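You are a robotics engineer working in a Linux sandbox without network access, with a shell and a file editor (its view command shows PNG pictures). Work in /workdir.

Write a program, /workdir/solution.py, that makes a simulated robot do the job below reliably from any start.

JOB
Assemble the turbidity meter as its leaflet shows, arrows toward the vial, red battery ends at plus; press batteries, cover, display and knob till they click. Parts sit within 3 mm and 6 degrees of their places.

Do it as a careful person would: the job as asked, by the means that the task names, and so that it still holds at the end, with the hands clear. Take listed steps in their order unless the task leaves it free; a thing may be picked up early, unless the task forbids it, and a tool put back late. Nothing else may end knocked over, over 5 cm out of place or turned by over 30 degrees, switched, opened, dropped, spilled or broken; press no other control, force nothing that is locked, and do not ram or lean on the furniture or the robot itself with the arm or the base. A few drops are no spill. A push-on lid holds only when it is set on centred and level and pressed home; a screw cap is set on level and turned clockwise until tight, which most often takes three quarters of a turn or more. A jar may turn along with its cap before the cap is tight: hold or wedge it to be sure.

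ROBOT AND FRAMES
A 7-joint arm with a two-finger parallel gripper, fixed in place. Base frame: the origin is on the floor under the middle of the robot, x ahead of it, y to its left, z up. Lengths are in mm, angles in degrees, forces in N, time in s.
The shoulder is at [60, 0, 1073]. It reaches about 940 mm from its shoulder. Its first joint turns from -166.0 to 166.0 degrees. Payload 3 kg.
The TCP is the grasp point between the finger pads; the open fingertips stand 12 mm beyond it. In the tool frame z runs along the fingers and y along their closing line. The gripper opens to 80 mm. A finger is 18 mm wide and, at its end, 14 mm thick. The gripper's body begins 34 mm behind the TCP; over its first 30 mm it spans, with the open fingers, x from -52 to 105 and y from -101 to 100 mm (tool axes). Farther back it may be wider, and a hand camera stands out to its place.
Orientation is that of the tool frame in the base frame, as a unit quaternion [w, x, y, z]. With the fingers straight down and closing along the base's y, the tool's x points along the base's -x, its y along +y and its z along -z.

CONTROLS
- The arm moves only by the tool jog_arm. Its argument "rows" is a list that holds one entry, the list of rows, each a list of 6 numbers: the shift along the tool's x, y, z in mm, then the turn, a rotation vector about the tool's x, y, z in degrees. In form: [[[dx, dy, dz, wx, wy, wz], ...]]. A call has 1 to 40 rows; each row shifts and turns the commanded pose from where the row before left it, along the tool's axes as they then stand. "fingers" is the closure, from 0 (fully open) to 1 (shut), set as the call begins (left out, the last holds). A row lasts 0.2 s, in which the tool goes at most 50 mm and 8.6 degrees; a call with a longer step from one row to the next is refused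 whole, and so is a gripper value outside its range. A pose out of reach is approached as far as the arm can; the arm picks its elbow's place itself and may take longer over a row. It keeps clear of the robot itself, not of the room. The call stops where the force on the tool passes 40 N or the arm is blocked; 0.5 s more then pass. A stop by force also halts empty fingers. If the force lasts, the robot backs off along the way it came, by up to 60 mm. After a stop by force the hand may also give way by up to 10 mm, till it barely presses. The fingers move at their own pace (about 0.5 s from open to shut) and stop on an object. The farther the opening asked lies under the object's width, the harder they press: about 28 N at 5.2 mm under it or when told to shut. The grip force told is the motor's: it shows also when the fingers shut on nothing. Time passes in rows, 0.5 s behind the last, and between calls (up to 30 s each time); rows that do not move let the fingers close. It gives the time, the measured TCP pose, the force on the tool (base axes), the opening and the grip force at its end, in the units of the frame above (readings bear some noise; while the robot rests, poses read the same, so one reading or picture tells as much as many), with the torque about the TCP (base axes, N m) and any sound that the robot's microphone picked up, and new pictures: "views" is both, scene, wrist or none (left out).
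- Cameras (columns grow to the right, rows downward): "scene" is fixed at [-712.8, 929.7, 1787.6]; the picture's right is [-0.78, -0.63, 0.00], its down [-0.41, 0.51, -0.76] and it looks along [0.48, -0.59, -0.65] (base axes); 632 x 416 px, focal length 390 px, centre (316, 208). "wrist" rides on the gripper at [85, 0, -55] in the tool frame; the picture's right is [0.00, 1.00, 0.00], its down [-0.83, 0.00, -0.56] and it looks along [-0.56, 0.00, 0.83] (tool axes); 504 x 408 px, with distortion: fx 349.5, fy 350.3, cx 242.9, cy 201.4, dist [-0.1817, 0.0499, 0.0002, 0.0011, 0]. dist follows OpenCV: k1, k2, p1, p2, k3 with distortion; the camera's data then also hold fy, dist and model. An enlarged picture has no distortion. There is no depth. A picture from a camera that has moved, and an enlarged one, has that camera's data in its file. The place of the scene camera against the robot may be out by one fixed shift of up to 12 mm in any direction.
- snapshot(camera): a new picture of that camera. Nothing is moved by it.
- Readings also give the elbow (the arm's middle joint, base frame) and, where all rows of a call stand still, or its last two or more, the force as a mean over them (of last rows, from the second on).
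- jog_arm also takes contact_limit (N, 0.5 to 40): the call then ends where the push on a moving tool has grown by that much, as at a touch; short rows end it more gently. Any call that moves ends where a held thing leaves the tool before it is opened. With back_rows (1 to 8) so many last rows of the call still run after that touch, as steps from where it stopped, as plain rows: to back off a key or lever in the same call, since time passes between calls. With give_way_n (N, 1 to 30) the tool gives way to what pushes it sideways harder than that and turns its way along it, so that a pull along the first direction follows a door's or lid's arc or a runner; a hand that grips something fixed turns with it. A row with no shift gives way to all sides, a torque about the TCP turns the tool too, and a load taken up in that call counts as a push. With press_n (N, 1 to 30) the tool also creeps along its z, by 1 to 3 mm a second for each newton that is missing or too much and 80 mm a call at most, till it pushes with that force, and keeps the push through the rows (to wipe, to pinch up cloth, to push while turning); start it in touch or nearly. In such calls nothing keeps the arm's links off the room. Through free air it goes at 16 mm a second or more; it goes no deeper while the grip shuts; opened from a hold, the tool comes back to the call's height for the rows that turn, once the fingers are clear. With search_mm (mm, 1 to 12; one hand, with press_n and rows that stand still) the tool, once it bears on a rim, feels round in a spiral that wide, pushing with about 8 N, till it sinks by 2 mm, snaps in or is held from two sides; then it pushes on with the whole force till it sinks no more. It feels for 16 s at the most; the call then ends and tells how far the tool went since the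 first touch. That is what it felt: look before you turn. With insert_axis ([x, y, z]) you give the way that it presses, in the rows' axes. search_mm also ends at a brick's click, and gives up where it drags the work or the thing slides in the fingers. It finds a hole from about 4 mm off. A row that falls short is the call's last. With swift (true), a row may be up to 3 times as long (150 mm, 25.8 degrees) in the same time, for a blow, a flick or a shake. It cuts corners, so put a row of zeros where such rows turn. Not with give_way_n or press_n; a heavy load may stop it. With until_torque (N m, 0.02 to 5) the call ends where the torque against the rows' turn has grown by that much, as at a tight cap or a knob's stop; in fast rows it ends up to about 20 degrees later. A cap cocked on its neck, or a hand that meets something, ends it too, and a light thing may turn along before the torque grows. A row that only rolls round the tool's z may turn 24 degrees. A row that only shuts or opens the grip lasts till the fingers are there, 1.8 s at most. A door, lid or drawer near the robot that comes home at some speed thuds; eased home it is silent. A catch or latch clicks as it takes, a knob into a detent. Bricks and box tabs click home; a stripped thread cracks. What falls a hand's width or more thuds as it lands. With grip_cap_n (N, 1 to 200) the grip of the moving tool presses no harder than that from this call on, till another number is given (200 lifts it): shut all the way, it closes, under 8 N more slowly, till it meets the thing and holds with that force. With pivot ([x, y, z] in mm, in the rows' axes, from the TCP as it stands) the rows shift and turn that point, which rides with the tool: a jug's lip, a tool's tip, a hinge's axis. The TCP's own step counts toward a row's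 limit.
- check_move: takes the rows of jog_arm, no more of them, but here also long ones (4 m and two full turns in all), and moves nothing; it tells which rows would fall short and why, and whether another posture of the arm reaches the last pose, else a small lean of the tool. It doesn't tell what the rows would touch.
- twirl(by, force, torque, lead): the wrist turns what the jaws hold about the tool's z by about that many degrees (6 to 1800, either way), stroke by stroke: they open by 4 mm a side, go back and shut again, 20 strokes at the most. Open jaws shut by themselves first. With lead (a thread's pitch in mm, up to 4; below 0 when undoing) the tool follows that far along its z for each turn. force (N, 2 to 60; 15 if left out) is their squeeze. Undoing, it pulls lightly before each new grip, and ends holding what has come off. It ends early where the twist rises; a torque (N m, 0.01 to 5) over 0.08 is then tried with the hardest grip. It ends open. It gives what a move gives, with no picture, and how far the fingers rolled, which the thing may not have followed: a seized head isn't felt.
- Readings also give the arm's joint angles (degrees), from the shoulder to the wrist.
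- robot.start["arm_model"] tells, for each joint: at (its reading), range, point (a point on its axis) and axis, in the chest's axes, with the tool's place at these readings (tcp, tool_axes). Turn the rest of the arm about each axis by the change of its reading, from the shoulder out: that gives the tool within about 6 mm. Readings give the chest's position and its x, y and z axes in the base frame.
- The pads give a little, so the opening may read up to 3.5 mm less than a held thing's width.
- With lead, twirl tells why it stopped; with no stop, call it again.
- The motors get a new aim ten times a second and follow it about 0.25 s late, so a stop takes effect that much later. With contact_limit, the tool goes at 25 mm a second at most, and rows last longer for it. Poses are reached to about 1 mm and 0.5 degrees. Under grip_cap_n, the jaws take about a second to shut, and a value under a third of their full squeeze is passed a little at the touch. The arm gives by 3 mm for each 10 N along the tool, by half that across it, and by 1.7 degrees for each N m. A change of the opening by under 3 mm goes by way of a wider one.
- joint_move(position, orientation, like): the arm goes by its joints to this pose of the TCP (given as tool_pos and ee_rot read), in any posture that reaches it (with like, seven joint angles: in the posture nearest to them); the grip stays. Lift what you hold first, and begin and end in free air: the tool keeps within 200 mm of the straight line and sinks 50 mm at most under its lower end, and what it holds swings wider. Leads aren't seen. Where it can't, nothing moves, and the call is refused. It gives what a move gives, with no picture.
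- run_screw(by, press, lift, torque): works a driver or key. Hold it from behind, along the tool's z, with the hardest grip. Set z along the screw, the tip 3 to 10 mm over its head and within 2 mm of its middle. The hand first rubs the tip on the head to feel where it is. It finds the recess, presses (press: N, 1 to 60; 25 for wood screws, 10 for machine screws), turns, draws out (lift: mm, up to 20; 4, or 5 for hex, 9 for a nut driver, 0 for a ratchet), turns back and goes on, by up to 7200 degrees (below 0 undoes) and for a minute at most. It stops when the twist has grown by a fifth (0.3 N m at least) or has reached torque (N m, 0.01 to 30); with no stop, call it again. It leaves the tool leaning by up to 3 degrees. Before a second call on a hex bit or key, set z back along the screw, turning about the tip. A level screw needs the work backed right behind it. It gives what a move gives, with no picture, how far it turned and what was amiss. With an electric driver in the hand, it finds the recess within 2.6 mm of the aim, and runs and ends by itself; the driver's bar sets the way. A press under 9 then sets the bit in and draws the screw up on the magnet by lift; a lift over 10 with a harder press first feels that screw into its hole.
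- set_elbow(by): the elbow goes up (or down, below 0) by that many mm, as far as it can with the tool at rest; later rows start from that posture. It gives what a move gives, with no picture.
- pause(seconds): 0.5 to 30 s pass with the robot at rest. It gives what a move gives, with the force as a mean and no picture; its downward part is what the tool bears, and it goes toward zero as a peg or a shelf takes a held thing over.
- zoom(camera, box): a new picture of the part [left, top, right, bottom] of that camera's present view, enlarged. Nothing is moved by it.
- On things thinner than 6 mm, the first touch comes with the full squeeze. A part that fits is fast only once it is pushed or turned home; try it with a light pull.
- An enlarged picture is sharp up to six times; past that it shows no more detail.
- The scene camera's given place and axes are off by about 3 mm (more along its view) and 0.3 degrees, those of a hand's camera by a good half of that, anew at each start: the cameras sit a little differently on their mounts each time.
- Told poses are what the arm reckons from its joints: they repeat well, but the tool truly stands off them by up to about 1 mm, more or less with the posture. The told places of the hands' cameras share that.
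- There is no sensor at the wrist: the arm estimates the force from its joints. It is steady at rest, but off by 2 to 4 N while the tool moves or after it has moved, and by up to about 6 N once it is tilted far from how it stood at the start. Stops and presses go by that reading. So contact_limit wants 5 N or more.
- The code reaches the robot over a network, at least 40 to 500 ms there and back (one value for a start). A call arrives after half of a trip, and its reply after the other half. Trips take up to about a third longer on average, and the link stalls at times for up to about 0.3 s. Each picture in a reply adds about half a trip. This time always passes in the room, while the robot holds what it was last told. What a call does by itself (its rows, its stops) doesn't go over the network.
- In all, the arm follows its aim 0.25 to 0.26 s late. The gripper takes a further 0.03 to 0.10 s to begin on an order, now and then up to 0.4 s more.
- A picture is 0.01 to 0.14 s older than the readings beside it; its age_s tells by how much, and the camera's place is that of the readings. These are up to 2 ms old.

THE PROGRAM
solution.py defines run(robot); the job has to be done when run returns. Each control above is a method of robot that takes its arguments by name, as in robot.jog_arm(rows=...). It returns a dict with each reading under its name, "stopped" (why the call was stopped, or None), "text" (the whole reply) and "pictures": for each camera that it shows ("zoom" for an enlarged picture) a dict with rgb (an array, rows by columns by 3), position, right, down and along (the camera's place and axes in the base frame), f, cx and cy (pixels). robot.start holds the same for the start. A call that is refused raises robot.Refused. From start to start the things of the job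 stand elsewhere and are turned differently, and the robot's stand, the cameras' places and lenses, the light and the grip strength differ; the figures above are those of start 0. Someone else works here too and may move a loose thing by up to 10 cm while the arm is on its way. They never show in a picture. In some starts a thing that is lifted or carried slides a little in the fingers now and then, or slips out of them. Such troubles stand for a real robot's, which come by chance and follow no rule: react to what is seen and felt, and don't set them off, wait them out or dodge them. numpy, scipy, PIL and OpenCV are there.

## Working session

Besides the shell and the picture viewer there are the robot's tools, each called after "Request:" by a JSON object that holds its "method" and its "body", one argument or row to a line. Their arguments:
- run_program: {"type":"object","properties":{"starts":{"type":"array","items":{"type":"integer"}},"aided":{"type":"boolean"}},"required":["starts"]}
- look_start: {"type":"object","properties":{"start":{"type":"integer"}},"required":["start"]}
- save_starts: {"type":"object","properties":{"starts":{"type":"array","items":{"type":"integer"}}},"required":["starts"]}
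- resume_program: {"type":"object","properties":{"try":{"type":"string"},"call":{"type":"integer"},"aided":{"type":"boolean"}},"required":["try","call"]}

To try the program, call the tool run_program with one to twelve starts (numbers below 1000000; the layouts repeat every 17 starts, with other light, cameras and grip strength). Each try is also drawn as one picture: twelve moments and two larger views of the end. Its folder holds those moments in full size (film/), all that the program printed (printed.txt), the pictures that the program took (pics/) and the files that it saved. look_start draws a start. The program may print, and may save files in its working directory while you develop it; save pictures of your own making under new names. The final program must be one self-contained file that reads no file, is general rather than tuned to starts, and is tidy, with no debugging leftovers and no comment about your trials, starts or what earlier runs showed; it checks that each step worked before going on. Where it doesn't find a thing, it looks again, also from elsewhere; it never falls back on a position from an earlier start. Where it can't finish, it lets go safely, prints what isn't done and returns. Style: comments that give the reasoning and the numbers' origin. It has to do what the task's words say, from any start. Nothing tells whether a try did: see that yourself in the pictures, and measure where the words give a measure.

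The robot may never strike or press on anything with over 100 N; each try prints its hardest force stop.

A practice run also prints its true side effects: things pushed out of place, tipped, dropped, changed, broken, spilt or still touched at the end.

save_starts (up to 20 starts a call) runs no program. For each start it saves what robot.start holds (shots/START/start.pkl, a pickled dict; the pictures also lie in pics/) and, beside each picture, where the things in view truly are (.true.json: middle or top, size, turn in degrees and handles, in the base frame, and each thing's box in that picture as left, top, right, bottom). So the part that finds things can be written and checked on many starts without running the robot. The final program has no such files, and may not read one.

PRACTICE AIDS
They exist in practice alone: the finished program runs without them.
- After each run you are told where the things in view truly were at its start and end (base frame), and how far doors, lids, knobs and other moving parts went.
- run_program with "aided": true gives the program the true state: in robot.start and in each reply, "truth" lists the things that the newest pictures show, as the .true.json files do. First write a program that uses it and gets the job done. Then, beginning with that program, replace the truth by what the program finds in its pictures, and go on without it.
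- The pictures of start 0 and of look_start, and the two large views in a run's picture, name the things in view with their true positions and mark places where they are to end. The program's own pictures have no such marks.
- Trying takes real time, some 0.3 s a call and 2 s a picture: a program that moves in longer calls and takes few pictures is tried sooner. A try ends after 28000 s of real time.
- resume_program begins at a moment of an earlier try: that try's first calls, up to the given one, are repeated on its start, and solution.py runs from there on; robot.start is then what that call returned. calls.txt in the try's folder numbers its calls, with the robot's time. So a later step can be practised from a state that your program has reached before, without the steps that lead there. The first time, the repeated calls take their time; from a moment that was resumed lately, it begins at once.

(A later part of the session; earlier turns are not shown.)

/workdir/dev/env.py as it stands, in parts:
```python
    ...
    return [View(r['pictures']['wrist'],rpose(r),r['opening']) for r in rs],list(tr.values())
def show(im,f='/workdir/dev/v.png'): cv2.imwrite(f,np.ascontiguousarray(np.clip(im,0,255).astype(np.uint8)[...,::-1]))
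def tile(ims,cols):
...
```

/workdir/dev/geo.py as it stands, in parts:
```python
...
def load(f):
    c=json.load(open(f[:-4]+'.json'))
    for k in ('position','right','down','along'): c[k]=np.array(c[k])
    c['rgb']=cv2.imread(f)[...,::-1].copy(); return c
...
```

Request:
{"method": "run_program", "body": {
  "starts": [1],
  "aided": true
}}

```text
start 1: the program ran to its end; ended at 443 s after 299 calls; force stops 0; side effects: tm hood on the floor; picture: runs/011_start1/film.png
truly, at the start (base frame, mm): lamp block middle [188.0, 491.0, 758.0], turned 68.0 degrees; sensor block middle [317.0, 585.0, 758.0], turned 159.0 degrees; sensor block middle [145.0, 517.0, 758.0], turned 12.0 degrees; lens block middle [214.0, 687.0, 758.0], turned 11.0 degrees; sealed sample vial middle [521.0, 331.0, 769.0], turned -155.0 degrees; light hood middle [644.0, 340.0, 762.0], turned 125.0 degrees; battery cover middle [419.0, 305.0, 747.0], turned -88.0 degrees; display module middle [291.0, 430.0, 747.0], turned -41.0 degrees; zero knob middle [321.0, 366.0, 748.0], turned -20.0 degrees
truly, at the end (base frame, mm): lamp block middle [322.0, 534.0, 766.0], turned -45.0 degrees; sensor block middle [317.0, 585.0, 758.0], turned 159.0 degrees; sensor block middle [384.0, 471.0, 766.0], turned 135.0 degrees; lens block middle [339.0, 517.0, 766.0], turned -45.0 degrees; sealed sample vial middle [350.0, 504.0, 788.0], turned -164.0 degrees; light hood middle [623.0, 550.0, 18.0], turned -110.0 degrees; battery cover middle [442.0, 433.0, 773.0], turned -45.0 degrees; display module middle [373.0, 603.0, 753.0], turned -44.0 degrees; zero knob middle [420.0, 494.0, 774.0], turned 153.0 degrees; leaflet middle [521.0, 607.0, 873.0], turned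 -44.0 degrees
```

```bash
cd /workdir/runs/011_start1; ls; grep -n '=====' log.txt; sed -n '/===== battery/,/===== battery cover/p' log.txt | cut -c1-420 | head -60
```

```text
M.pkl
calls.txt
film
film.png
log.txt
pics
printed.txt
solution.py
views.pkl
25:===== battery
63:===== battery
101:===== cover
139:===== display
177:===== knob
215:===== lens block
246:===== lamp block
276:===== sensor block
306:===== sensor block
337:===== vial
367:===== hood
===== battery
24 jog_arm 3 {'fingers': 0.6225} | time_s: 44.1 ; tool_pos: [456.6, 258.7, 1040.2] ; ee_rot: [-0.065, -0.383, 0.921, -0.028] ; contact_force: [-0.5, 0.0, -0.6] ; mean force: [-0.51, 0.02, -0.62] ; ft_torque: [0.06, -0.03, 0.02] ; opening: 29.7 ; finger_force: 0.0 ; joint angles: [66.9, -7.5, -32.4, 129.0, -6.0, 65.4, -7.2] ; elbow: [112.1, 7.9, 1395.0] ; joints allow a turn about the tool's z of: [120.0, -240.0] ; ch
25 jog_arm 22 {} | time_s: 49.1 ; tool_pos: [469.8, 197.4, 810.3] ; ee_rot: [-0.003, 0.858, -0.514, 0.001] ; contact_force: [0.7, -0.7, -1.5] ; mean force: [1.27, -0.87, -1.74] ; ft_torque: [0.07, -0.03, 0.07] ; opening: 29.7 ; finger_force: 0.0 ; joint angles: [55.1, 17.9, -25.5, 144.8, 23.0, 20.1, -109.1] ; elbow: [185.0, 118.2, 1351.2] ; joints allow a turn about the tool's z of: [260.0, -160.0] ; chest position: 
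26 zoom {'camera': 'wrist', 'box': [117, 98, 376, 308]}
  fit-truth [ 1.82  0.23 -0.28] [-0.  -0.  -0.1]
27 jog_arm 2 {} | time_s: 50.5 ; tool_pos: [470.4, 197.6, 775.5] ; ee_rot: [0.002, 0.858, -0.514, 0.002] ; contact_force: [1.3, -1.1, 0.6] ; ft_torque: [0.12, -0.03, 0.03] ; opening: 29.7 ; finger_force: 0.0 ; joint angles: [50.7, 24.0, -19.8, 142.8, 28.1, 16.5, -112.8] ; elbow: [208.1, 136.0, 1329.9] ; joints allow a turn about the tool's z of: [260.0, -160.0] ; chest position: [0.1, 0.1, 1073.1] ; chest axes: [[1.0
28 jog_arm 3 {} | time_s: 51.8 ; tool_pos: [471.4, 197.0, 775.6] ; ee_rot: [0.003, 0.855, -0.518, -0.003] ; contact_force: [0.3, -0.2, 1.0] ; mean force: [0.12, -0.35, 0.89] ; ft_torque: [-0.08, -0.08, -0.01] ; opening: 29.7 ; finger_force: 0.2 ; joint angles: [50.4, 24.0, -19.8, 142.4, 28.2, 17.2, -112.6] ; elbow: [208.8, 136.0, 1330.1] ; joints allow a turn about the tool's z of: [260.0, -160.0] ; chest position: [
29 jog_arm 3 {} | time_s: 53.0 ; tool_pos: [470.3, 197.3, 775.5] ; ee_rot: [-0.003, 0.857, -0.514, 0.001] ; contact_force: [0.2, -1.0, 0.6] ; mean force: [0.17, -0.9, 0.57] ; ft_torque: [0.11, -0.14, 0.12] ; opening: 29.7 ; finger_force: 0.0 ; joint angles: [49.8, 23.8, -19.0, 142.9, 28.8, 16.1, -113.6] ; elbow: [208.9, 135.0, 1331.0] ; joints allow a turn about the tool's z of: [260.0, -160.0] ; chest position: [0.1
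30 jog_arm 3 {} | time_s: 54.3 ; tool_pos: [471.0, 197.4, 775.3] ; ee_rot: [-0.003, 0.857, -0.514, 0.001] ; contact_force: [0.8, -0.7, 0.4] ; mean force: [0.67, -0.75, 0.49] ; ft_torque: [0.07, -0.04, 0.04] ; opening: 29.7 ; finger_force: 0.0 ; joint angles: [49.7, 23.9, -18.9, 142.8, 28.8, 16.1, -113.6] ; elbow: [208.7, 135.1, 1329.9] ; joints allow a turn about the tool's z of: [260.0, -160.0] ; chest position: [0.
  settle [ 0.18  0.17 -0.02]
31 jog_arm 4 {'contact_limit': 10} | time_s: 56.1 ; tool_pos: [470.4, 197.4, 756.2] ; ee_rot: [0.003, 0.856, -0.517, -0.001] ; contact_force: [2.5, -0.2, 2.4] ; ft_torque: [0.0, 0.22, 0.08] ; opening: 29.7 ; finger_force: 0.0 ; joint angles: [47.6, 27.1, -16.4, 141.4, 30.4, 14.7, -114.3] ; elbow: [221.9, 143.0, 1317.9] ; joints allow a turn about the tool's z of: [260.0, -160.0] ; chest position: [0.1, 0.1, 1073.1] ;
32 jog_arm 3 {'fingers': 1.0} | time_s: 57.8 ; tool_pos: [470.4, 197.3, 756.1] ; ee_rot: [0.003, 0.856, -0.517, -0.001] ; contact_force: [2.9, 0.9, 2.3] ; mean force: [2.85, 0.35, 2.26] ; ft_torque: [-0.1, 0.22, 0.06] ; opening: 13.3 ; finger_force: 25.6 ; joint angles: [47.6, 27.1, -16.4, 141.4, 30.4, 14.7, -114.3] ; elbow: [221.9, 143.0, 1317.9] ; joints allow a turn about the tool's z of: [260.0, -160.0] ; chest p
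33 jog_arm 4 {} | time_s: 59.2 ; tool_pos: [470.2, 197.0, 786.0] ; ee_rot: [0.003, 0.856, -0.517, -0.001] ; contact_force: [0.7, -1.0, -1.5] ; ft_torque: [0.08, 0.04, -0.06] ; opening: 13.3 ; finger_force: 26.2 ; joint angles: [51.1, 22.0, -20.9, 143.3, 25.6, 18.0, -110.6] ; elbow: [202.0, 129.0, 1336.9] ; joints allow a turn about the tool's z of: [260.0, -160.0] ; chest position: [0.1, 0.1, 1073.1] ; chest axes: [[
34 jog_arm 32 {} | time_s: 66.3 ; tool_pos: [454.1, 442.5, 809.3] ; ee_rot: [0.001, 0.381, 0.925, 0.0] ; contact_force: [-0.4, -0.5, 0.3] ; mean force: [-0.18, -0.29, 0.15] ; ft_torque: [0.11, -0.15, 0.11] ; opening: 13.3 ; finger_force: 25.9 ; joint angles: [86.0, 39.2, -37.6, 115.3, 38.3, 38.3, 68.1] ; elbow: [128.0, 245.9, 1277.0] ; joints allow a turn about the tool's z of: [60.0, -340.0] ; chest position: [0.1, 
35 zoom {'camera': 'wrist', 'box': [102, 178, 385, 408]}
36 snapshot {'camera': 'wrist'}
  truth [{'name': 'green battery', 'centre': [455.0, 442.0, 801.0], 'size': [50.0, 14.0, 15.0], 'yaw': -45.0, 'tilt': 18, 'foot_top_z': [791.0, 810.0]}] [454.1 442.5 800.7] -44.77277144749614
  inhand [-0.87  1.46 -0.52] [ 0.   0.8 -0.2]
37 jog_arm 2 {} | time_s: 67.8 ; tool_pos: [451.6, 442.4, 783.4] ; ee_rot: [0.0, 0.385, 0.923, 0.001] ; contact_force: [-0.2, -0.6, 1.2] ; ft_torque: [-0.01, -0.11, -0.01] ; opening: 13.3 ; finger_force: 25.7 ; joint angles: [84.3, 41.8, -35.1, 114.7, 40.5, 36.0, 67.4] ; elbow: [132.9, 255.2, 1263.0] ; joints allow a turn about the tool's z of: [60.0, -340.0] ; chest position: [0.1, 0.1, 1073.1] ; chest axes: [[1.0, 
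38 jog_arm 3 {} | time_s: 69.1 ; tool_pos: [451.5, 442.4, 784.3] ; ee_rot: [0.001, 0.381, 0.925, 0.001] ; contact_force: [0.2, -0.2, 0.6] ; mean force: [0.31, -0.15, 0.86] ; ft_torque: [-0.01, -0.08, -0.05] ; opening: 13.3 ; finger_force: 25.6 ; joint angles: [84.3, 41.7, -35.1, 114.8, 40.3, 36.1, 67.0] ; elbow: [132.9, 254.9, 1263.9] ; joints allow a turn about the tool's z of: [60.0, -340.0] ; chest position: [0.1,
39 jog_arm 3 {} | time_s: 70.3 ; tool_pos: [451.3, 442.5, 783.4] ; ee_rot: [0.001, 0.381, 0.925, 0.001] ; contact_force: [0.6, -0.6, 0.5] ; mean force: [0.41, -0.74, 0.59] ; ft_torque: [-0.01, -0.05, 0.03] ; opening: 13.3 ; finger_force: 26.3 ; joint angles: [84.2, 41.8, -34.9, 114.7, 40.4, 36.0, 67.0] ; elbow: [132.9, 255.0, 1263.0] ; joints allow a turn about the tool's z of: [60.0, -340.0] ; chest position: [0.1, 
40 jog_arm 3 {} | time_s: 71.6 ; tool_pos: [452.6, 442.0, 783.7] ; ee_rot: [-0.001, 0.384, 0.923, -0.003] ; contact_force: [0.7, -0.4, 0.4] ; mean force: [0.56, -0.43, 0.42] ; ft_torque: [0.03, -0.04, -0.04] ; opening: 13.3 ; finger_force: 26.0 ; joint angles: [84.1, 41.9, -35.1, 114.3, 40.1, 36.8, 67.5] ; elbow: [134.0, 254.9, 1263.0] ; joints allow a turn about the tool's z of: [60.0, -340.0] ; chest position: [0.1
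  settle [ 0.82 -0.26 -0.22]
41 jog_arm 3 {'contact_limit': 8} | time_s: 72.9 ; tool_pos: [451.7, 442.4, 778.7] ; ee_rot: [-0.002, 0.38, 0.925, 0.001] ; contact_force: [0.8, -0.2, -0.9] ; ft_torque: [-0.08, 0.04, 0.09] ; opening: 13.3 ; finger_force: 25.8 ; joint angles: [83.5, 42.3, -34.2, 114.4, 40.9, 35.8, 66.4] ; elbow: [136.0, 256.0, 1260.8] ; joints allow a turn about the tool's z of: [60.0, -340.0] ; chest position: [0.1, 0.1, 1073.1] ; c
  down [-0.08  0.14  0.78]
42 zoom {'camera': 'wrist', 'box': [81, 136, 416, 408]}
43 jog_arm 3 {'fingers': 0.7225} | time_s: 74.6 ; tool_pos: [451.7, 442.4, 778.7] ; ee_rot: [-0.002, 0.38, 0.925, 0.001] ; contact_force: [0.8, -0.3, -0.8] ; mean force: [0.75, -0.26, -0.87] ; ft_torque: [-0.08, 0.08, 0.09] ; opening: 22.0 ; finger_force: 0.0 ; joint angles: [83.5, 42.3, -34.2, 114.4, 40.9, 35.8, 66.4] ; elbow: [136.0, 256.0, 1260.8] ; joints allow a turn about the tool's z of: [60.0, -340.0] ; chest
44 jog_arm 6 {} | time_s: 76.5 ; tool_pos: [451.8, 442.2, 823.3] ; ee_rot: [-0.002, 0.38, 0.925, 0.001] ; contact_force: [0.8, 0.8, -0.8] ; ft_torque: [-0.12, 0.05, -0.14] ; opening: 22.0 ; finger_force: 0.1 ; joint angles: [86.3, 36.8, -38.0, 116.2, 36.4, 39.1, 69.2] ; elbow: [126.1, 237.9, 1287.0] ; joints allow a turn about the tool's z of: [60.0, -340.0] ; chest position: [0.1, 0.1, 1073.1] ; chest axes: [[1.0, 0
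45 zoom {'camera': 'wrist', 'box': [106, 86, 387, 313]}
  truth [{'name': 'green battery', 'centre': [451.0, 443.0, 763.0], 'size': [50.0, 14.0, 15.0], 'yaw': -45.0, 'tilt': 21, 'foot_top_z': [750.0, 776.0]}] [453.5 442.6 755.4] -44.897561832319035
46 jog_arm 3 {'fingers': 1.0} | time_s: 78.2 ; tool_pos: [451.8, 442.4, 823.5] ; ee_rot: [-0.002, 0.38, 0.925, 0.001] ; contact_force: [0.8, 1.4, -0.9] ; mean force: [0.69, 1.35, -0.83] ; ft_torque: [-0.19, 0.0, -0.12] ; opening: 0.0 ; finger_force: 19.4 ; joint angles: [86.3, 36.8, -38.0, 116.2, 36.4, 39.1, 69.2] ; elbow: [126.1, 237.9, 1287.0] ; joints allow a turn about the tool's z of: [60.0, -340.0] ; chest posi
47 jog_arm 3 {} | time_s: 79.4 ; tool_pos: [453.5, 442.6, 784.8] ; ee_rot: [0.002, 0.381, 0.925, -0.001] ; contact_force: [1.7, -0.9, 0.4] ; ft_torque: [0.12, 0.18, 0.15] ; opening: 0.0 ; finger_force: 19.5 ; joint angles: [84.6, 42.1, -35.6, 114.3, 40.5, 36.6, 67.0] ; elbow: [132.0, 256.1, 1262.0] ; joints allow a turn about the tool's z of: [60.0, -340.0] ; chest position: [0.1, 0.1, 1073.1] ; chest axes: [[1.0, 0.
48 jog_arm 11 {'contact_limit': 25} | time_s: 82.3 ; tool_pos: [455.2, 443.1, 775.9] ; ee_rot: [0.0, 0.384, 0.923, 0.002] ; contact_force: [-0.3, -5.6, 20.8] ; ft_torque: [-0.06, 0.13, 0.19] ; opening: 0.0 ; finger_force: 19.8 ; joint angles: [83.4, 43.2, -34.4, 113.7, 41.4, 35.8, 66.5] ; elbow: [137.1, 259.0, 1256.9] ; joints allow a turn about the tool's z of: [60.0, -340.0] ; chest position: [-0.2, -0.3, 1073.1] ;
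  pressed [1.68 0.5  1.38]
49 jog_arm 6 {} | time_s: 84.1 ; tool_pos: [452.4, 441.8, 809.7] ; ee_rot: [-0.002, 0.381, 0.925, -0.001] ; contact_force: [0.8, 0.5, 1.2] ; ft_torque: [0.09, 0.05, -0.09] ; opening: 0.0 ; finger_force: 19.6 ; joint angles: [85.8, 38.7, -37.3, 115.6, 37.8, 38.4, 68.5] ; elbow: [128.0, 243.9, 1279.1] ; joints allow a turn about the tool's z of: [60.0, -340.0] ; chest position: [0.1, 0.1, 1073.1] ; chest axes: [[1.0, 0
50 jog_arm 3 {'fingers': 0.25} | time_s: 85.8 ; tool_pos: [452.4, 441.8, 809.7] ; ee_rot: [-0.002, 0.381, 0.925, -0.001] ; contact_force: [0.9, 0.0, 1.0] ; mean force: [0.93, 0.25, 1.19] ; ft_torque: [0.13, 0.05, -0.03] ; opening: 59.8 ; finger_force: 0.0 ; joint angles: [85.8, 38.7, -37.3, 115.6, 37.8, 38.4, 68.5] ; elbow: [128.0, 243.9, 1279.1] ; joints allow a turn about the tool's z of: [60.0, -340.0] ; chest pos
51 zoom {'camera': 'wrist', 'box': [98, 96, 397, 337]}
  truth [{'name': 'green battery', 'centre': [451.0, 443.0, 757.0], 'size': [50.0, 14.0, 15.0], 'yaw': -45.0, 'tilt': 27, 'foot_top_z': [747.0, 766.0]}] [453.5 442.6 755.4] -44.897561832319035
===== battery
52 jog_arm 3 {'fingers': 0.6225} | time_s: 87.5 ; tool_pos: [452.4, 441.8, 809.7] ; ee_rot: [-0.002, 0.381, 0.925, -0.001] ; contact_force: [0.9, 0.2, 1.1] ; mean force: [1.0, 0.28, 1.2] ; ft_torque: [0.1, 0.08, -0.05] ; opening: 29.7 ; finger_force: 0.2 ; joint angles: [85.8, 38.7, -37.3, 115.6, 37.8, 38.4, 68.5] ; elbow: [128.0, 243.9, 1279.1] ; joints allow a turn about the tool's z of: [60.0, -340.0] ; chest posi
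53 jog_arm 17 {} | time_s: 91.6 ; tool_pos: [549.6, 197.5, 811.3] ; ee_rot: [0.0, -0.13, 0.992, -0.001] ; contact_force: [1.2, 0.4, 0.9] ; mean force: [1.21, 0.74, 0.23] ; ft_torque: [0.01, 0.11, 0.1] ; opening: 29.7 ; finger_force: 0.0 ; joint angles: [59.0, 28.9, -34.1, 129.7, 32.8, 29.9, -15.7] ; elbow: [209.1, 158.0, 1316.9] ; joints allow a turn about the tool's z of: [150.0, -260.0] ; chest position: [0.1, 0.1,
54 zoom {'camera': 'wrist', 'box': [113, 98, 370, 307]}
  fit-truth [ 1.88  0.39 -0.15] [-0.   0.   0.5]
55 jog_arm 3 {} | time_s: 93.1 ; tool_pos: [551.7, 197.3, 775.6] ; ee_rot: [0.0, -0.133, 0.991, -0.001] ; contact_force: [1.1, 0.2, 0.7] ; ft_torque: [-0.02, 0.08, 0.22] ; opening: 29.7 ; finger_force: 0.0 ; joint angles: [54.8, 33.9, -29.2, 127.6, 36.8, 26.8, -19.2] ; elbow: [229.0, 170.0, 1295.0] ; joints allow a turn about the tool's z of: [150.0, -260.0] ; chest position: [0.1, 0.1, 1073.1] ; chest axes: [[1.0, 0
56 jog_arm 3 {} | time_s: 94.3 ; tool_pos: [551.7, 197.3, 775.7] ; ee_rot: [0.0, -0.138, 0.99, 0.0] ; contact_force: [0.9, -0.2, 0.6] ; mean force: [0.96, -0.16, 0.75] ; ft_torque: [0.05, -0.03, 0.2] ; opening: 29.7 ; finger_force: 0.0 ; joint angles: [54.7, 33.8, -29.1, 127.6, 36.7, 26.8, -19.6] ; elbow: [228.7, 168.9, 1295.0] ; joints allow a turn about the tool's z of: [160.0, -260.0] ; chest position: [0.1, 0.1, 
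57 jog_arm 3 {} | time_s: 95.6 ; tool_pos: [551.8, 197.1, 774.6] ; ee_rot: [0.0, -0.133, 0.991, 0.0] ; contact_force: [1.3, -0.7, 0.9] ; mean force: [1.3, -0.69, 0.89] ; ft_torque: [0.16, 0.02, 0.19] ; opening: 29.7 ; finger_force: 0.0 ; joint angles: [54.7, 34.0, -29.0, 127.6, 36.9, 26.7, -19.2] ; elbow: [228.9, 170.0, 1294.8] ; joints allow a turn about the tool's z of: [150.0, -260.0] ; chest position: [0.1, 0.1, 
58 jog_arm 3 {} | time_s: 96.8 ; tool_pos: [551.9, 198.1, 775.9] ; ee_rot: [0.0, -0.137, 0.991, 0.0] ; contact_force: [0.6, -1.2, 0.3] ; mean force: [0.62, -1.37, 0.45] ; ft_torque: [0.26, -0.05, 0.13] ; opening: 29.7 ; finger_force: 0.0 ; joint angles: [54.8, 33.8, -29.1, 127.6, 36.6, 26.9, -19.4] ; elbow: [229.0, 169.0, 1294.9] ; joints allow a turn about the tool's z of: [150.0, -260.0] ; chest position: [0.1, 0.1
  settle [0.01 0.71 0.45]
59 jog_arm 4 {'contact_limit': 10} | time_s: 98.5 ; tool_pos: [551.8, 197.4, 755.5] ; ee_rot: [-0.001, -0.134, 0.991, -0.001] ; contact_force: [2.5, 0.8, 1.0] ; ft_torque: [0.04, 0.26, 0.2] ; opening: 29.7 ; finger_force: 0.1 ; joint angles: [52.7, 36.5, -26.6, 126.4, 38.7, 25.2, -20.5] ; elbow: [239.0, 174.1, 1283.2] ; joints allow a turn about the tool's z of: [160.0, -260.0] ; chest position: [0.1, 0.1, 1073.1] ; 
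60 jog_arm 3 {'fingers': 1.0} | time_s: 100.0 ; tool_pos: [551.7, 197.4, 755.4] ; ee_rot: [-0.001, -0.134, 0.991, -0.001] ; contact_force: [2.7, 0.8, 1.0] ; mean force: [2.65, 0.72, 0.94] ; ft_torque: [0.05, 0.3, 0.15] ; opening: 13.3 ; finger_force: 26.2 ; joint angles: [52.7, 36.5, -26.6, 126.4, 38.7, 25.2, -20.5] ; elbow: [239.0, 174.1, 1283.2] ; joints allow a turn about the tool's z of: [160.0, -260.0] ; chest p
61 jog_arm 4 {} | time_s: 101.4 ; tool_pos: [551.6, 197.0, 785.0] ; ee_rot: [-0.001, -0.134, 0.991, -0.001] ; contact_force: [1.5, 0.2, -0.9] ; ft_torque: [0.01, 0.0, -0.12] ; opening: 13.3 ; finger_force: 26.1 ; joint angles: [56.4, 32.8, -31.0, 128.0, 36.4, 28.0, -18.9] ; elbow: [223.0, 168.9, 1300.1] ; joints allow a turn about the tool's z of: [150.0, -260.0] ; chest position: [0.1, 0.1, 1073.1] ; chest axes: [[1
62 jog_arm 17 {} | time_s: 105.5 ; tool_pos: [435.5, 423.6, 810.1] ; ee_rot: [-0.001, 0.38, 0.925, 0.003] ; contact_force: [-0.5, -0.4, 0.0] ; mean force: [-0.83, 0.03, 0.17] ; ft_torque: [0.01, -0.09, 0.05] ; opening: 13.3 ; finger_force: 25.6 ; joint angles: [88.8, 36.1, -39.0, 121.2, 39.7, 35.7, 66.5] ; elbow: [117.0, 237.0, 1290.0] ; joints allow a turn about the tool's z of: [60.0, -340.0] ; chest position: [0.1
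63 zoom {'camera': 'wrist', 'box': [102, 178, 385, 408]}
64 snapshot {'camera': 'wrist'}
  truth [{'name': 'green battery', 'centre': [451.0, 443.0, 757.0], 'size': [50.0, 14.0, 15.0], 'yaw': -45.0, 'tilt': 27, 'foot_top_z': [747.0, 766.0]}, {'name': 'green battery', 'centre': [435.0, 425.0, 802.0], 'size': [50.0, 14.0, 15.0], 'yaw': -45.0, 'tilt': 11, 'foot_top_z': [793.0, 811.0]}] [435.5 423.7 801.5] -44.66621017208764
  inhand [ 0.83  1.49 -0.22] [-0.   0.3  0. ]
65 jog_arm 2 {} | time_s: 107.1 ; tool_pos: [434.6, 422.6, 784.2] ; ee_rot: [0.0, 0.382, 0.924, -0.001] ; contact_force: [-0.3, -0.8, -1.9] ; ft_torque: [0.12, -0.12, 0.03] ; opening: 13.3 ; finger_force: 26.3 ; joint angles: [86.7, 39.2, -36.2, 120.1, 41.8, 34.0, 65.4] ; elbow: [122.9, 247.9, 1275.9] ; joints allow a turn about the tool's z of: [60.0, -340.0] ; chest position: [0.1, 0.1, 1073.1] ; chest axes: [[1.0,
66 jog_arm 3 {} | time_s: 108.3 ; tool_pos: [434.7, 422.6, 784.3] ; ee_rot: [0.0, 0.382, 0.924, -0.001] ; contact_force: [0.1, -0.8, -1.8] ; mean force: [0.0, -0.87, -1.86] ; ft_torque: [0.09, -0.08, 0.03] ; opening: 13.3 ; finger_force: 26.3 ; joint angles: [86.7, 39.2, -36.2, 120.1, 41.8, 34.0, 65.4] ; elbow: [122.9, 247.9, 1275.9] ; joints allow a turn about the tool's z of: [60.0, -340.0] ; chest position: [0.1, 
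67 jog_arm 3 {} | time_s: 109.6 ; tool_pos: [434.7, 422.4, 783.2] ; ee_rot: [0.0, 0.382, 0.924, -0.001] ; contact_force: [0.3, -1.3, -0.9] ; mean force: [0.23, -1.24, -0.88] ; ft_torque: [0.07, -0.09, 0.1] ; opening: 13.3 ; finger_force: 26.2 ; joint angles: [86.6, 39.3, -36.1, 120.0, 41.9, 33.9, 65.4] ; elbow: [123.0, 248.9, 1275.1] ; joints allow a turn about the tool's z of: [60.0, -340.0] ; chest position: [0.1, 
68 jog_arm 3 {} | time_s: 110.9 ; tool_pos: [434.9, 423.5, 784.0] ; ee_rot: [-0.001, 0.382, 0.924, 0.003] ; contact_force: [-0.1, -0.7, -1.4] ; mean force: [-0.06, -0.86, -1.45] ; ft_torque: [0.04, -0.18, -0.05] ; opening: 13.3 ; finger_force: 26.4 ; joint angles: [86.4, 39.1, -35.9, 120.2, 42.3, 33.5, 65.0] ; elbow: [124.1, 248.0, 1276.0] ; joints allow a turn about the tool's z of: [60.0, -340.0] ; chest position: 
```

View /workdir/runs/011_start1/film.png

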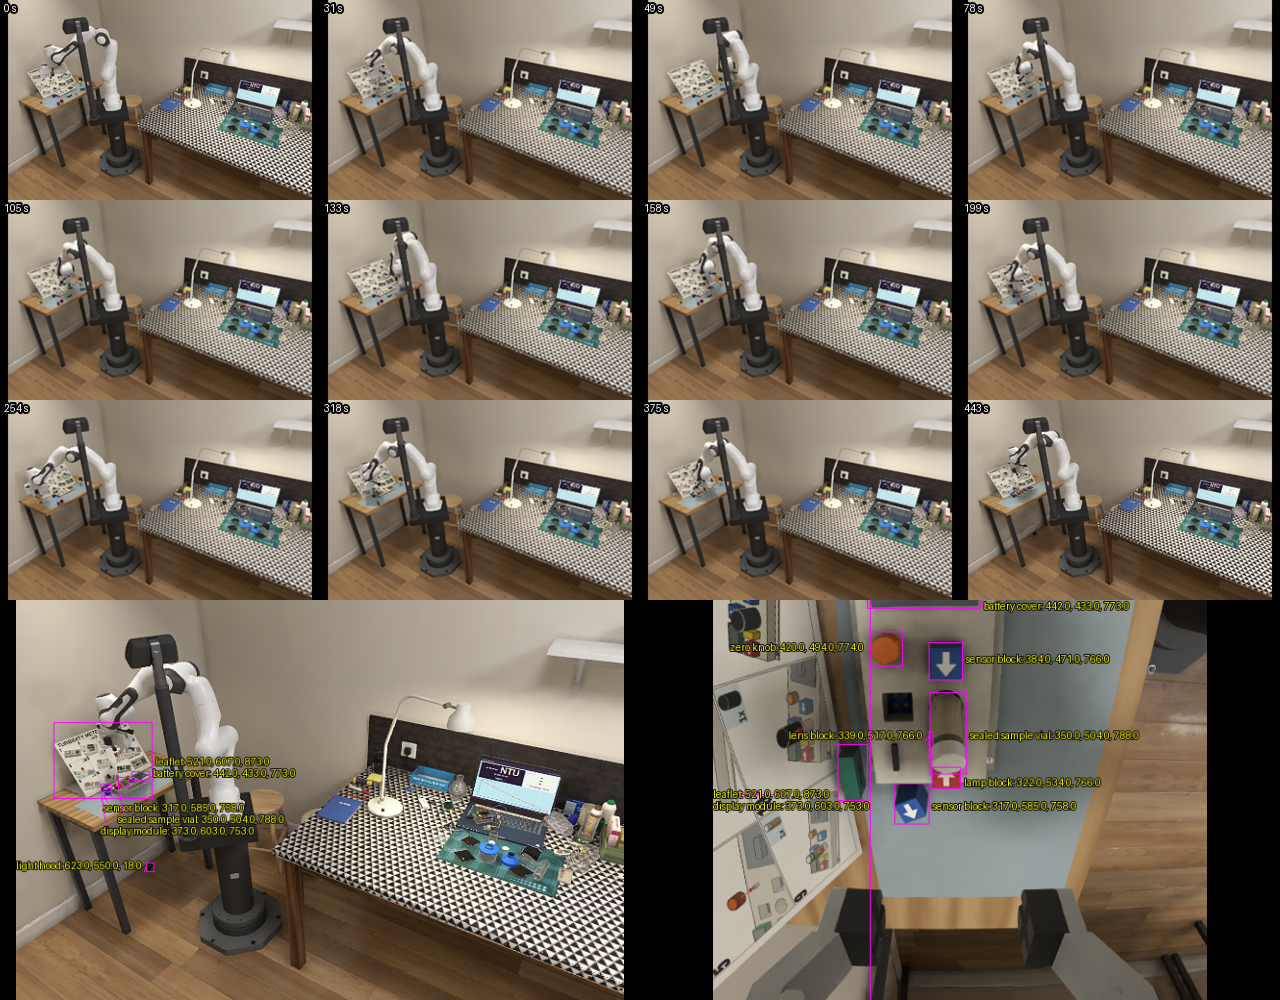

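```bash
cd /workdir; cat > dev/lg.py <<'E'
import sys,re
# compact view of a log
for l in open(sys.argv[1]):
    l=l.rstrip()
    if '|' in l and 'time_s' in l:
        a,b=l.split('|',1); d={}
        ex=[]
        for p in b.split(' ; '):
            p=p.strip()
            k=p.split(':')[0]
            if k in('time_s','ee_rot','ft_torque','joint angles','elbow','chest position','chest axes','mean force') or k.startswith('joints allow'): continue
            ex.append(p.replace('tool_pos: ','').replace('contact_force','F').replace('opening','o').replace('finger_force','g'))
        if '{}' in a and len(ex)<=4: continue
        print(a.replace('jog_arm ',''),' '.join(ex))
    elif 'zoom' in l or 'snapshot' in l: continue
    else: print(re.sub(r"'(name|size|foot_top_z)': ('[^']*'|\[[^\]]*\]),? ?",'',l))
E
python dev/lg.py runs/011_start1/log.txt | sed -n '/===== battery/,$p' | cut -c1-260 | grep -v "^[0-9]* 3 {'fingers': 0\.[0-9]*} .* g: 0\.[0-9]$" | tail -n +14
```

```text
  pressed [1.68 0.5  1.38]
  truth [{'centre': [451.0, 443.0, 757.0], 'yaw': -45.0, 'tilt': 27, }] [453.5 442.6 755.4] -44.897561832319035
===== battery
  fit-truth [ 1.88  0.39 -0.15] [-0.   0.   0.5]
  settle [0.01 0.71 0.45]
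59 4 {'contact_limit': 10}  [551.8, 197.4, 755.5] F: [2.5, 0.8, 1.0] o: 29.7 g: 0.1
60 3 {'fingers': 1.0}  [551.7, 197.4, 755.4] F: [2.7, 0.8, 1.0] o: 13.3 g: 26.2
  truth [{'centre': [451.0, 443.0, 757.0], 'yaw': -45.0, 'tilt': 27, }, {'centre': [435.0, 425.0, 802.0], 'yaw': -45.0, 'tilt': 11, }] [435.5 423.7 801.5] -44.66621017208764
  inhand [ 0.83  1.49 -0.22] [-0.   0.3  0. ]
  settle [0.22 0.93 0.08]
69 3 {'contact_limit': 8}  [435.0, 422.0, 778.3] F: [1.4, 0.4, 1.1] o: 13.3 g: 26.0
  down [ 0.32 -0.57  0.38]
  truth [{'centre': [451.0, 443.0, 757.0], 'yaw': -45.0, 'tilt': 27, }, {'centre': [433.0, 424.0, 763.0], 'yaw': -45.0, 'tilt': 14, }] [435.2 424.2 755.4] -44.897561832319035
74 3 {'fingers': 1.0}  [434.0, 421.7, 822.8] F: [0.1, 1.7, 1.4] o: 0.0 g: 19.3
76 11 {'contact_limit': 25}  [436.9, 425.5, 775.6] F: [-1.3, -4.5, 20.5] o: 0.0 g: 18.7 heard: snap
  pressed [1.74 1.32 1.08]
  truth [{'centre': [451.0, 443.0, 757.0], 'yaw': -45.0, 'tilt': 27, }, {'centre': [433.0, 424.0, 757.0], 'yaw': -45.0, 'tilt': 15, }] [435.2 424.2 755.4] -44.897561832319035
===== cover
  fit-truth [ 2.26 -1.58  1.11] [0.1 0.  0. ]
  settle [0.54 0.01 0.09]
87 4 {'contact_limit': 10}  [422.0, 303.9, 761.2] F: [0.3, -1.9, 1.0] o: 28.0 g: 0.1 stopped in row 4: the force on the tool changed by as much as was asked; the commanded pose now lies on the row's line, as far along as the tool got
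88 3 {'fingers': 1.0}  [422.0, 303.9, 761.4] F: [0.5, -1.7, 0.2] o: 10.8 g: 26.2
  truth [{'centre': [443.0, 435.0, 812.0], 'yaw': -45.0, 'tilt': 1, }] [444.7 433.4 816.2] -45.02826581301161
  inhand [-0.28 -1.62  3.79] [0.1 0.4 0. ]
  settle [-0.75  0.07 -0.82]
97 3 {'contact_limit': 8}  [442.6, 432.4, 787.6] F: [-0.1, -1.5, 0.3] o: 10.8 g: 26.0 heard: snap stopped in row 3: the force on the tool changed by as much as was asked; the commanded pose now lies on the row's line, as far along as the tool got
  down [-0.75  0.27  1.88]
  truth [{'centre': [442.0, 433.0, 773.0], 'yaw': -45.0, 'tilt': 0, }] [444.3 433.4 771.9] -44.897561832319035
102 3 {'fingers': 1.0}  [442.7, 432.6, 832.9] F: [0.3, -2.3, 0.0] o: 0.0 g: 20.5
104 10 {'contact_limit': 25}  [444.6, 433.5, 792.5] F: [-4.1, -7.3, 20.4] o: 0.0 g: 20.7
  pressed [0.26 0.11 1.58]
  truth [{'centre': [442.0, 433.0, 773.0], 'yaw': -45.0, 'tilt': 0, }] [444.3 433.4 771.9] -44.897561832319035
===== display
  fit-truth [2.58 0.05 0.12] [-0.   0.  -0.2]
  settle [-0.38  0.25 -0.02]
115 4 {'contact_limit': 10}  [293.6, 429.5, 754.6] F: [0.5, -1.9, 0.4] o: 42.0 g: 0.1
116 3 {'fingers': 1.0}  [293.6, 429.4, 754.5] F: [0.5, -2.0, 0.6] o: 25.5 g: 26.1
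  truth [{'centre': [359.0, 559.0, 818.0], 'yaw': -45.0, 'tilt': 1, }] [360.  557.4 817.1] -44.92218952361025
  inhand [ 0.13 -1.82 -1.41] [-0.2 -0.7 -0.2]
  settle [ 0.57 -0.02  0.19]
125 4 {'contact_limit': 8}  [358.9, 557.8, 785.6] F: [0.4, -1.1, 2.4] o: 25.5 g: 25.9 stopped in row 3: the force on the tool changed by as much as was asked; the commanded pose now lies on the row's line, as far along as the tool got
  down [0.27 1.38 7.09]
  truth [{'centre': [359.0, 560.0, 778.0], 'yaw': -45.0, 'tilt': 11, }] [360.  557.7 771.9] -44.897561832319035
130 3 {'fingers': 1.0}  [358.7, 556.6, 830.2] F: [0.0, -1.9, 0.8] o: 0.0 g: 18.1
132 10 {'contact_limit': 25}  [362.1, 560.4, 797.4] F: [0.4, -1.7, 4.3] o: 0.0 g: 18.2 stopped in row 10: the force on the tool changed by as much as was asked; the commanded pose now lies on the row's line, as far along as the tool got
  pressed [2.13 2.71 6.48]
  truth [{'centre': [366.0, 569.0, 775.0], 'yaw': -44.0, 'tilt': 16, }] [360.  557.7 771.9] -44.897561832319035
===== knob
  fit-truth [ 2.49 -0.55 -0.07] [ 0.   0.  -3.5]
  settle [-0.29 -0.15  0.17]
143 4 {'contact_limit': 10}  [323.5, 365.0, 755.5] F: [2.5, 2.6, 1.4] o: 35.7 g: 0.0
144 3 {'fingers': 1.0}  [323.4, 365.0, 755.5] F: [2.4, 2.5, 1.2] o: 18.9 g: 26.1
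  truth [{'centre': [425.0, 493.0, 818.0], 'yaw': 150.0, 'tilt': 0, }] [423.2 494.  817. ] -44.667064465322646
  inhand [-3.97  1.39  0.22] [ 0.1 -0.2 -0. ]
  settle [-0.54 -0.57 -0.26]
153 5 {'contact_limit': 8}  [418.2, 495.1, 781.5] F: [2.2, -2.8, 0.5] o: 18.5 g: 26.6 heard: snap stopped in row 5: the force on the tool changed by as much as was asked; the commanded pose now lies on the row's line, as far along as the tool got
  down [-0.34 -0.87  0.34]
  truth [{'centre': [420.0, 494.0, 774.0], 'yaw': 152.0, 'tilt': 0, }] [422.3 494.2 772.9] -44.897561832319035
158 3 {'fingers': 1.0}  [418.1, 495.2, 826.4] F: [0.6, -0.1, -0.6] o: 0.0 g: 20.6
160 11 {'contact_limit': 25}  [422.7, 495.3, 794.4] F: [-2.8, -7.0, 21.4] o: 0.0 g: 20.4
  pressed [0.39 1.14 1.48]
  truth [{'centre': [420.0, 494.0, 774.0], 'yaw': 153.0, 'tilt': 0, }] [422.3 494.2 772.9] -44.897561832319035
===== lens block
  fit-truth [2.28 1.07 0.03] [-0. -0.  0.]
  settle [ 0.32 -0.37 -0.23]
172 4 {'contact_limit': 10}  [215.6, 688.4, 774.2] F: [1.2, -1.4, 0.8] o: 42.0 g: 0.0
173 3 {'fingers': 1.0}  [215.6, 688.3, 774.1] F: [0.6, -1.4, 0.5] o: 25.5 g: 25.8
  truth [{'centre': [340.0, 518.0, 810.0], 'yaw': -45.0, 'tilt': 1, }] [340.8 516.8 810.1] -44.77268951960836
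  inhand [-0.28 -1.92  0.01] [ 0.6 -0.4  0.2]
  settle [-0.53  0.3   0.35]
182 7 {'contact_limit': 8}  [340.4, 515.1, 782.1] F: [0.5, -0.2, 0.8] o: 25.5 g: 26.1 stopped in row 7: the force on the tool changed by as much as was asked; the commanded pose now lies on the row's line, as far along as the tool got
  down [ 0.47 -0.1   1.15]
  truth [{'centre': [339.0, 517.0, 766.0], 'yaw': -45.0, 'tilt': 0, }] [340.9 516.7 764.9] -44.897561832319035
===== lamp block
  fit-truth [ 1.99 -0.44  0.02] [-0.  0. -0.]
  settle [-0.09  0.24 -0.12]
194 4 {'contact_limit': 10}  [190.6, 490.3, 773.8] F: [0.2, 0.1, -0.4] o: 38.5 g: 0.0
195 3 {'fingers': 1.0}  [190.5, 490.3, 773.8] F: [0.3, 0.2, -0.3] o: 21.3 g: 26.7
  truth [{'centre': [322.0, 535.0, 810.0], 'yaw': -45.0, 'tilt': 0, }] [322.9 534.3 809.7] -45.02818478231567
  inhand [-0.05  1.46 -0.2 ] [-0.   0.6 -0.1]
  settle [ 0.   -0.16 -0.53]
204 7 {'contact_limit': 8}  [321.8, 534.1, 799.1] F: [2.4, -0.3, 2.7] o: 21.3 g: 25.9 stopped in row 3: the force on the tool changed by as much as was asked; the commanded pose now lies on the row's line, as far along as the tool got
  down [ 0.    0.44 18.37]
  truth [{'centre': [322.0, 534.0, 766.0], 'yaw': -45.0, 'tilt': 0, }] [323.  534.5 764.9] -44.897561832319035
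===== sensor block
  fit-truth [ 1.54 -0.22  0.05] [-0.   0.  -0.1]
  settle [ 0.06 -0.9  -1.95]
216 4 {'contact_limit': 10}  [319.0, 584.0, 791.9] F: [0.4, -0.4, 4.5] o: 38.5 g: 0.3 stopped in row 2: the force on the tool changed by as much as was asked; the commanded pose now lies on the row's line, as far along as the tool got
217 3 {'fingers': 1.0}  [318.1, 584.1, 791.4] F: [1.2, 0.3, -0.2] o: 0.0 g: 18.1
  truth [{'centre': [317.0, 585.0, 758.0], 'yaw': 159.0, 'tilt': 0, }, {'centre': [145.0, 517.0, 758.0], 'yaw': 12.0, 'tilt': 0, }] [385.8 524.6 809.4] -134.6666157683085
  inhand [0. 0. 0.] [0. 0. 0.]
  settle [-0.58  0.56 -0.62]
226 7 {'contact_limit': 8}  [386.5, 524.1, 780.3] F: [0.3, 0.1, 0.4] o: 0.0 g: 18.8
  down [ 0.02  0.16 -0.62]
  truth [{'centre': [317.0, 585.0, 758.0], 'yaw': 159.0, 'tilt': 0, }, {'centre': [145.0, 517.0, 758.0], 'yaw': 12.0, 'tilt': 0, }] [386.5 523.9 764.9] -134.89756183231904
===== sensor block
  fit-truth [ 2.66  0.58 -0.  ] [-0.  -0.   0.2]
  settle [-0.45 -0.08 -0.1 ]
238 4 {'contact_limit': 10}  [148.3, 518.1, 774.2] F: [2.0, -0.2, 0.7] o: 38.1 g: 0.1
239 3 {'fingers': 1.0}  [148.5, 518.0, 774.3] F: [2.2, 0.7, 1.0] o: 21.3 g: 25.9
  truth [{'centre': [317.0, 585.0, 758.0], 'yaw': 159.0, 'tilt': 0, }, {'centre': [389.0, 469.0, 806.0], 'yaw': 135.0, 'tilt': 3, }] [386.4 470.7 810.8] 135.0769592620298
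  inhand [-3.42  1.58  4.32] [ 0.1 -4.4 -0.2]
  settle [ 0.4   0.35 -0.52]
249 7 {'contact_limit': 8}  [382.5, 472.5, 787.5] F: [2.3, -1.3, 2.4] o: 21.3 g: 25.6 stopped in row 7: the force on the tool changed by as much as was asked; the commanded pose now lies on the row's line, as far along as the tool got
  down [ 0.6  -1.05  2.58]
  truth [{'centre': [317.0, 585.0, 758.0], 'yaw': 159.0, 'tilt': 0, }, {'centre': [384.0, 471.0, 766.0], 'yaw': 135.0, 'tilt': 0, }] [386.6 471.2 764.9] 135.10243816768096
===== vial
  fit-truth [ 2.77  0.4  -0.05] [-0.   0.   4.1]
  settle [-0.08 -0.3   0.25]
261 4 {'contact_limit': 10}  [523.7, 332.0, 792.2] F: [0.8, -0.5, 0.1] o: 41.3 g: 0.1
262 3 {'fingers': 1.0}  [523.7, 332.0, 792.2] F: [0.6, -0.1, 0.0] o: 23.4 g: 26.2
  truth [{'centre': [359.0, 498.0, 821.0], 'yaw': -170.0, 'tilt': 1, }] [359.9 497.6 821.3] -44.92239188034339
  inhand [-8.57 -1.18  4.13] [-0.3  2.1  0. ]
  settle [ 0.44 -0.14  0.65]
271 7 {'contact_limit': 8}  [365.0, 491.5, 818.2] F: [0.4, -2.0, 1.3] o: 23.4 g: 25.7 stopped in row 4: the force on the tool changed by as much as was asked; the commanded pose now lies on the row's line, as far along as the tool got
  down [ 0.44  0.26 14.85]
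  truth [{'centre': [351.0, 505.0, 788.0], 'yaw': -166.0, 'tilt': 28, }] [360.1 497.5 775.9] -44.897561832319035
===== hood
  fit-truth [ 2.38 -0.72 -0.31] [0.  0.  3.9]
  settle [-0.49  0.13  0.01]
283 4 {'contact_limit': 10}  [646.7, 339.3, 777.1] F: [1.6, 0.3, 0.0] o: 51.4 g: 0.0
284 3 {'fingers': 1.0}  [646.7, 339.4, 777.2] F: [1.8, 0.0, 0.0] o: 34.6 g: 26.0
  truth [{'centre': [358.0, 502.0, 837.0], 'yaw': 131.0, 'tilt': 6, }] [360.3 499.2 835.6] -44.772649840486665
  inhand [-2.63 -1.63 -1.09] [0.5 4.2 0. ]
  settle [ 0.01 -0.28 -0.5 ]
293 13 {'contact_limit': 8}  [359.9, 494.0, 838.6] F: [3.4, -0.9, 2.6] o: 33.9 g: 25.1 stopped in row 4: the force on the tool changed by as much as was asked; the commanded pose now lies on the row's line, as far along as the tool got
  down [-0.29 -1.38 36.6 ]
296 6 {}  [359.4, 493.2, 882.6] F: [2.2, -0.5, -1.0] o: 43.0 g: 0.1 heard: thud
  truth [{'centre': [478.0, 151.0, 18.0], 'yaw': -110.0, 'tilt': 90, }] [360.1 497.5 786.9] -44.897561832319035
```

```bash
cd /workdir; cat > dev/sv.py <<'E'
# sv.py run cols scale pattern
import sys,pickle,cv2,numpy as np,re
vs=pickle.load(open('/workdir/runs/%s/views.pkl'%sys.argv[1],'rb')); cols=int(sys.argv[2]); sc=float(sys.argv[3]); pat=sys.argv[4]
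o=[]
for i,(t,d) in enumerate(vs):
    if re.search(pat,'%d %s'%(i,t)):
        a=cv2.resize(d['rgb'][::-1,::-1,::-1],(int(504*sc),int(408*sc)),interpolation=cv2.INTER_AREA).copy()
        cv2.putText(a,'%d %s'%(i,t),(3,a.shape[0]-5),0,0.42,(0,255,255),1);o.append(a)
while len(o)%cols:o.append(o[0]*0)
cv2.imwrite('/workdir/dev/v.png',np.vstack([np.hstack(o[i:i+cols]) for i in range(0,len(o),cols)]))
E
python dev/sv.py 011_start1 5 0.6 '(hover|held|down|left|pressed) (battery|cover|display|knob)'
```

```text
(no output)
```

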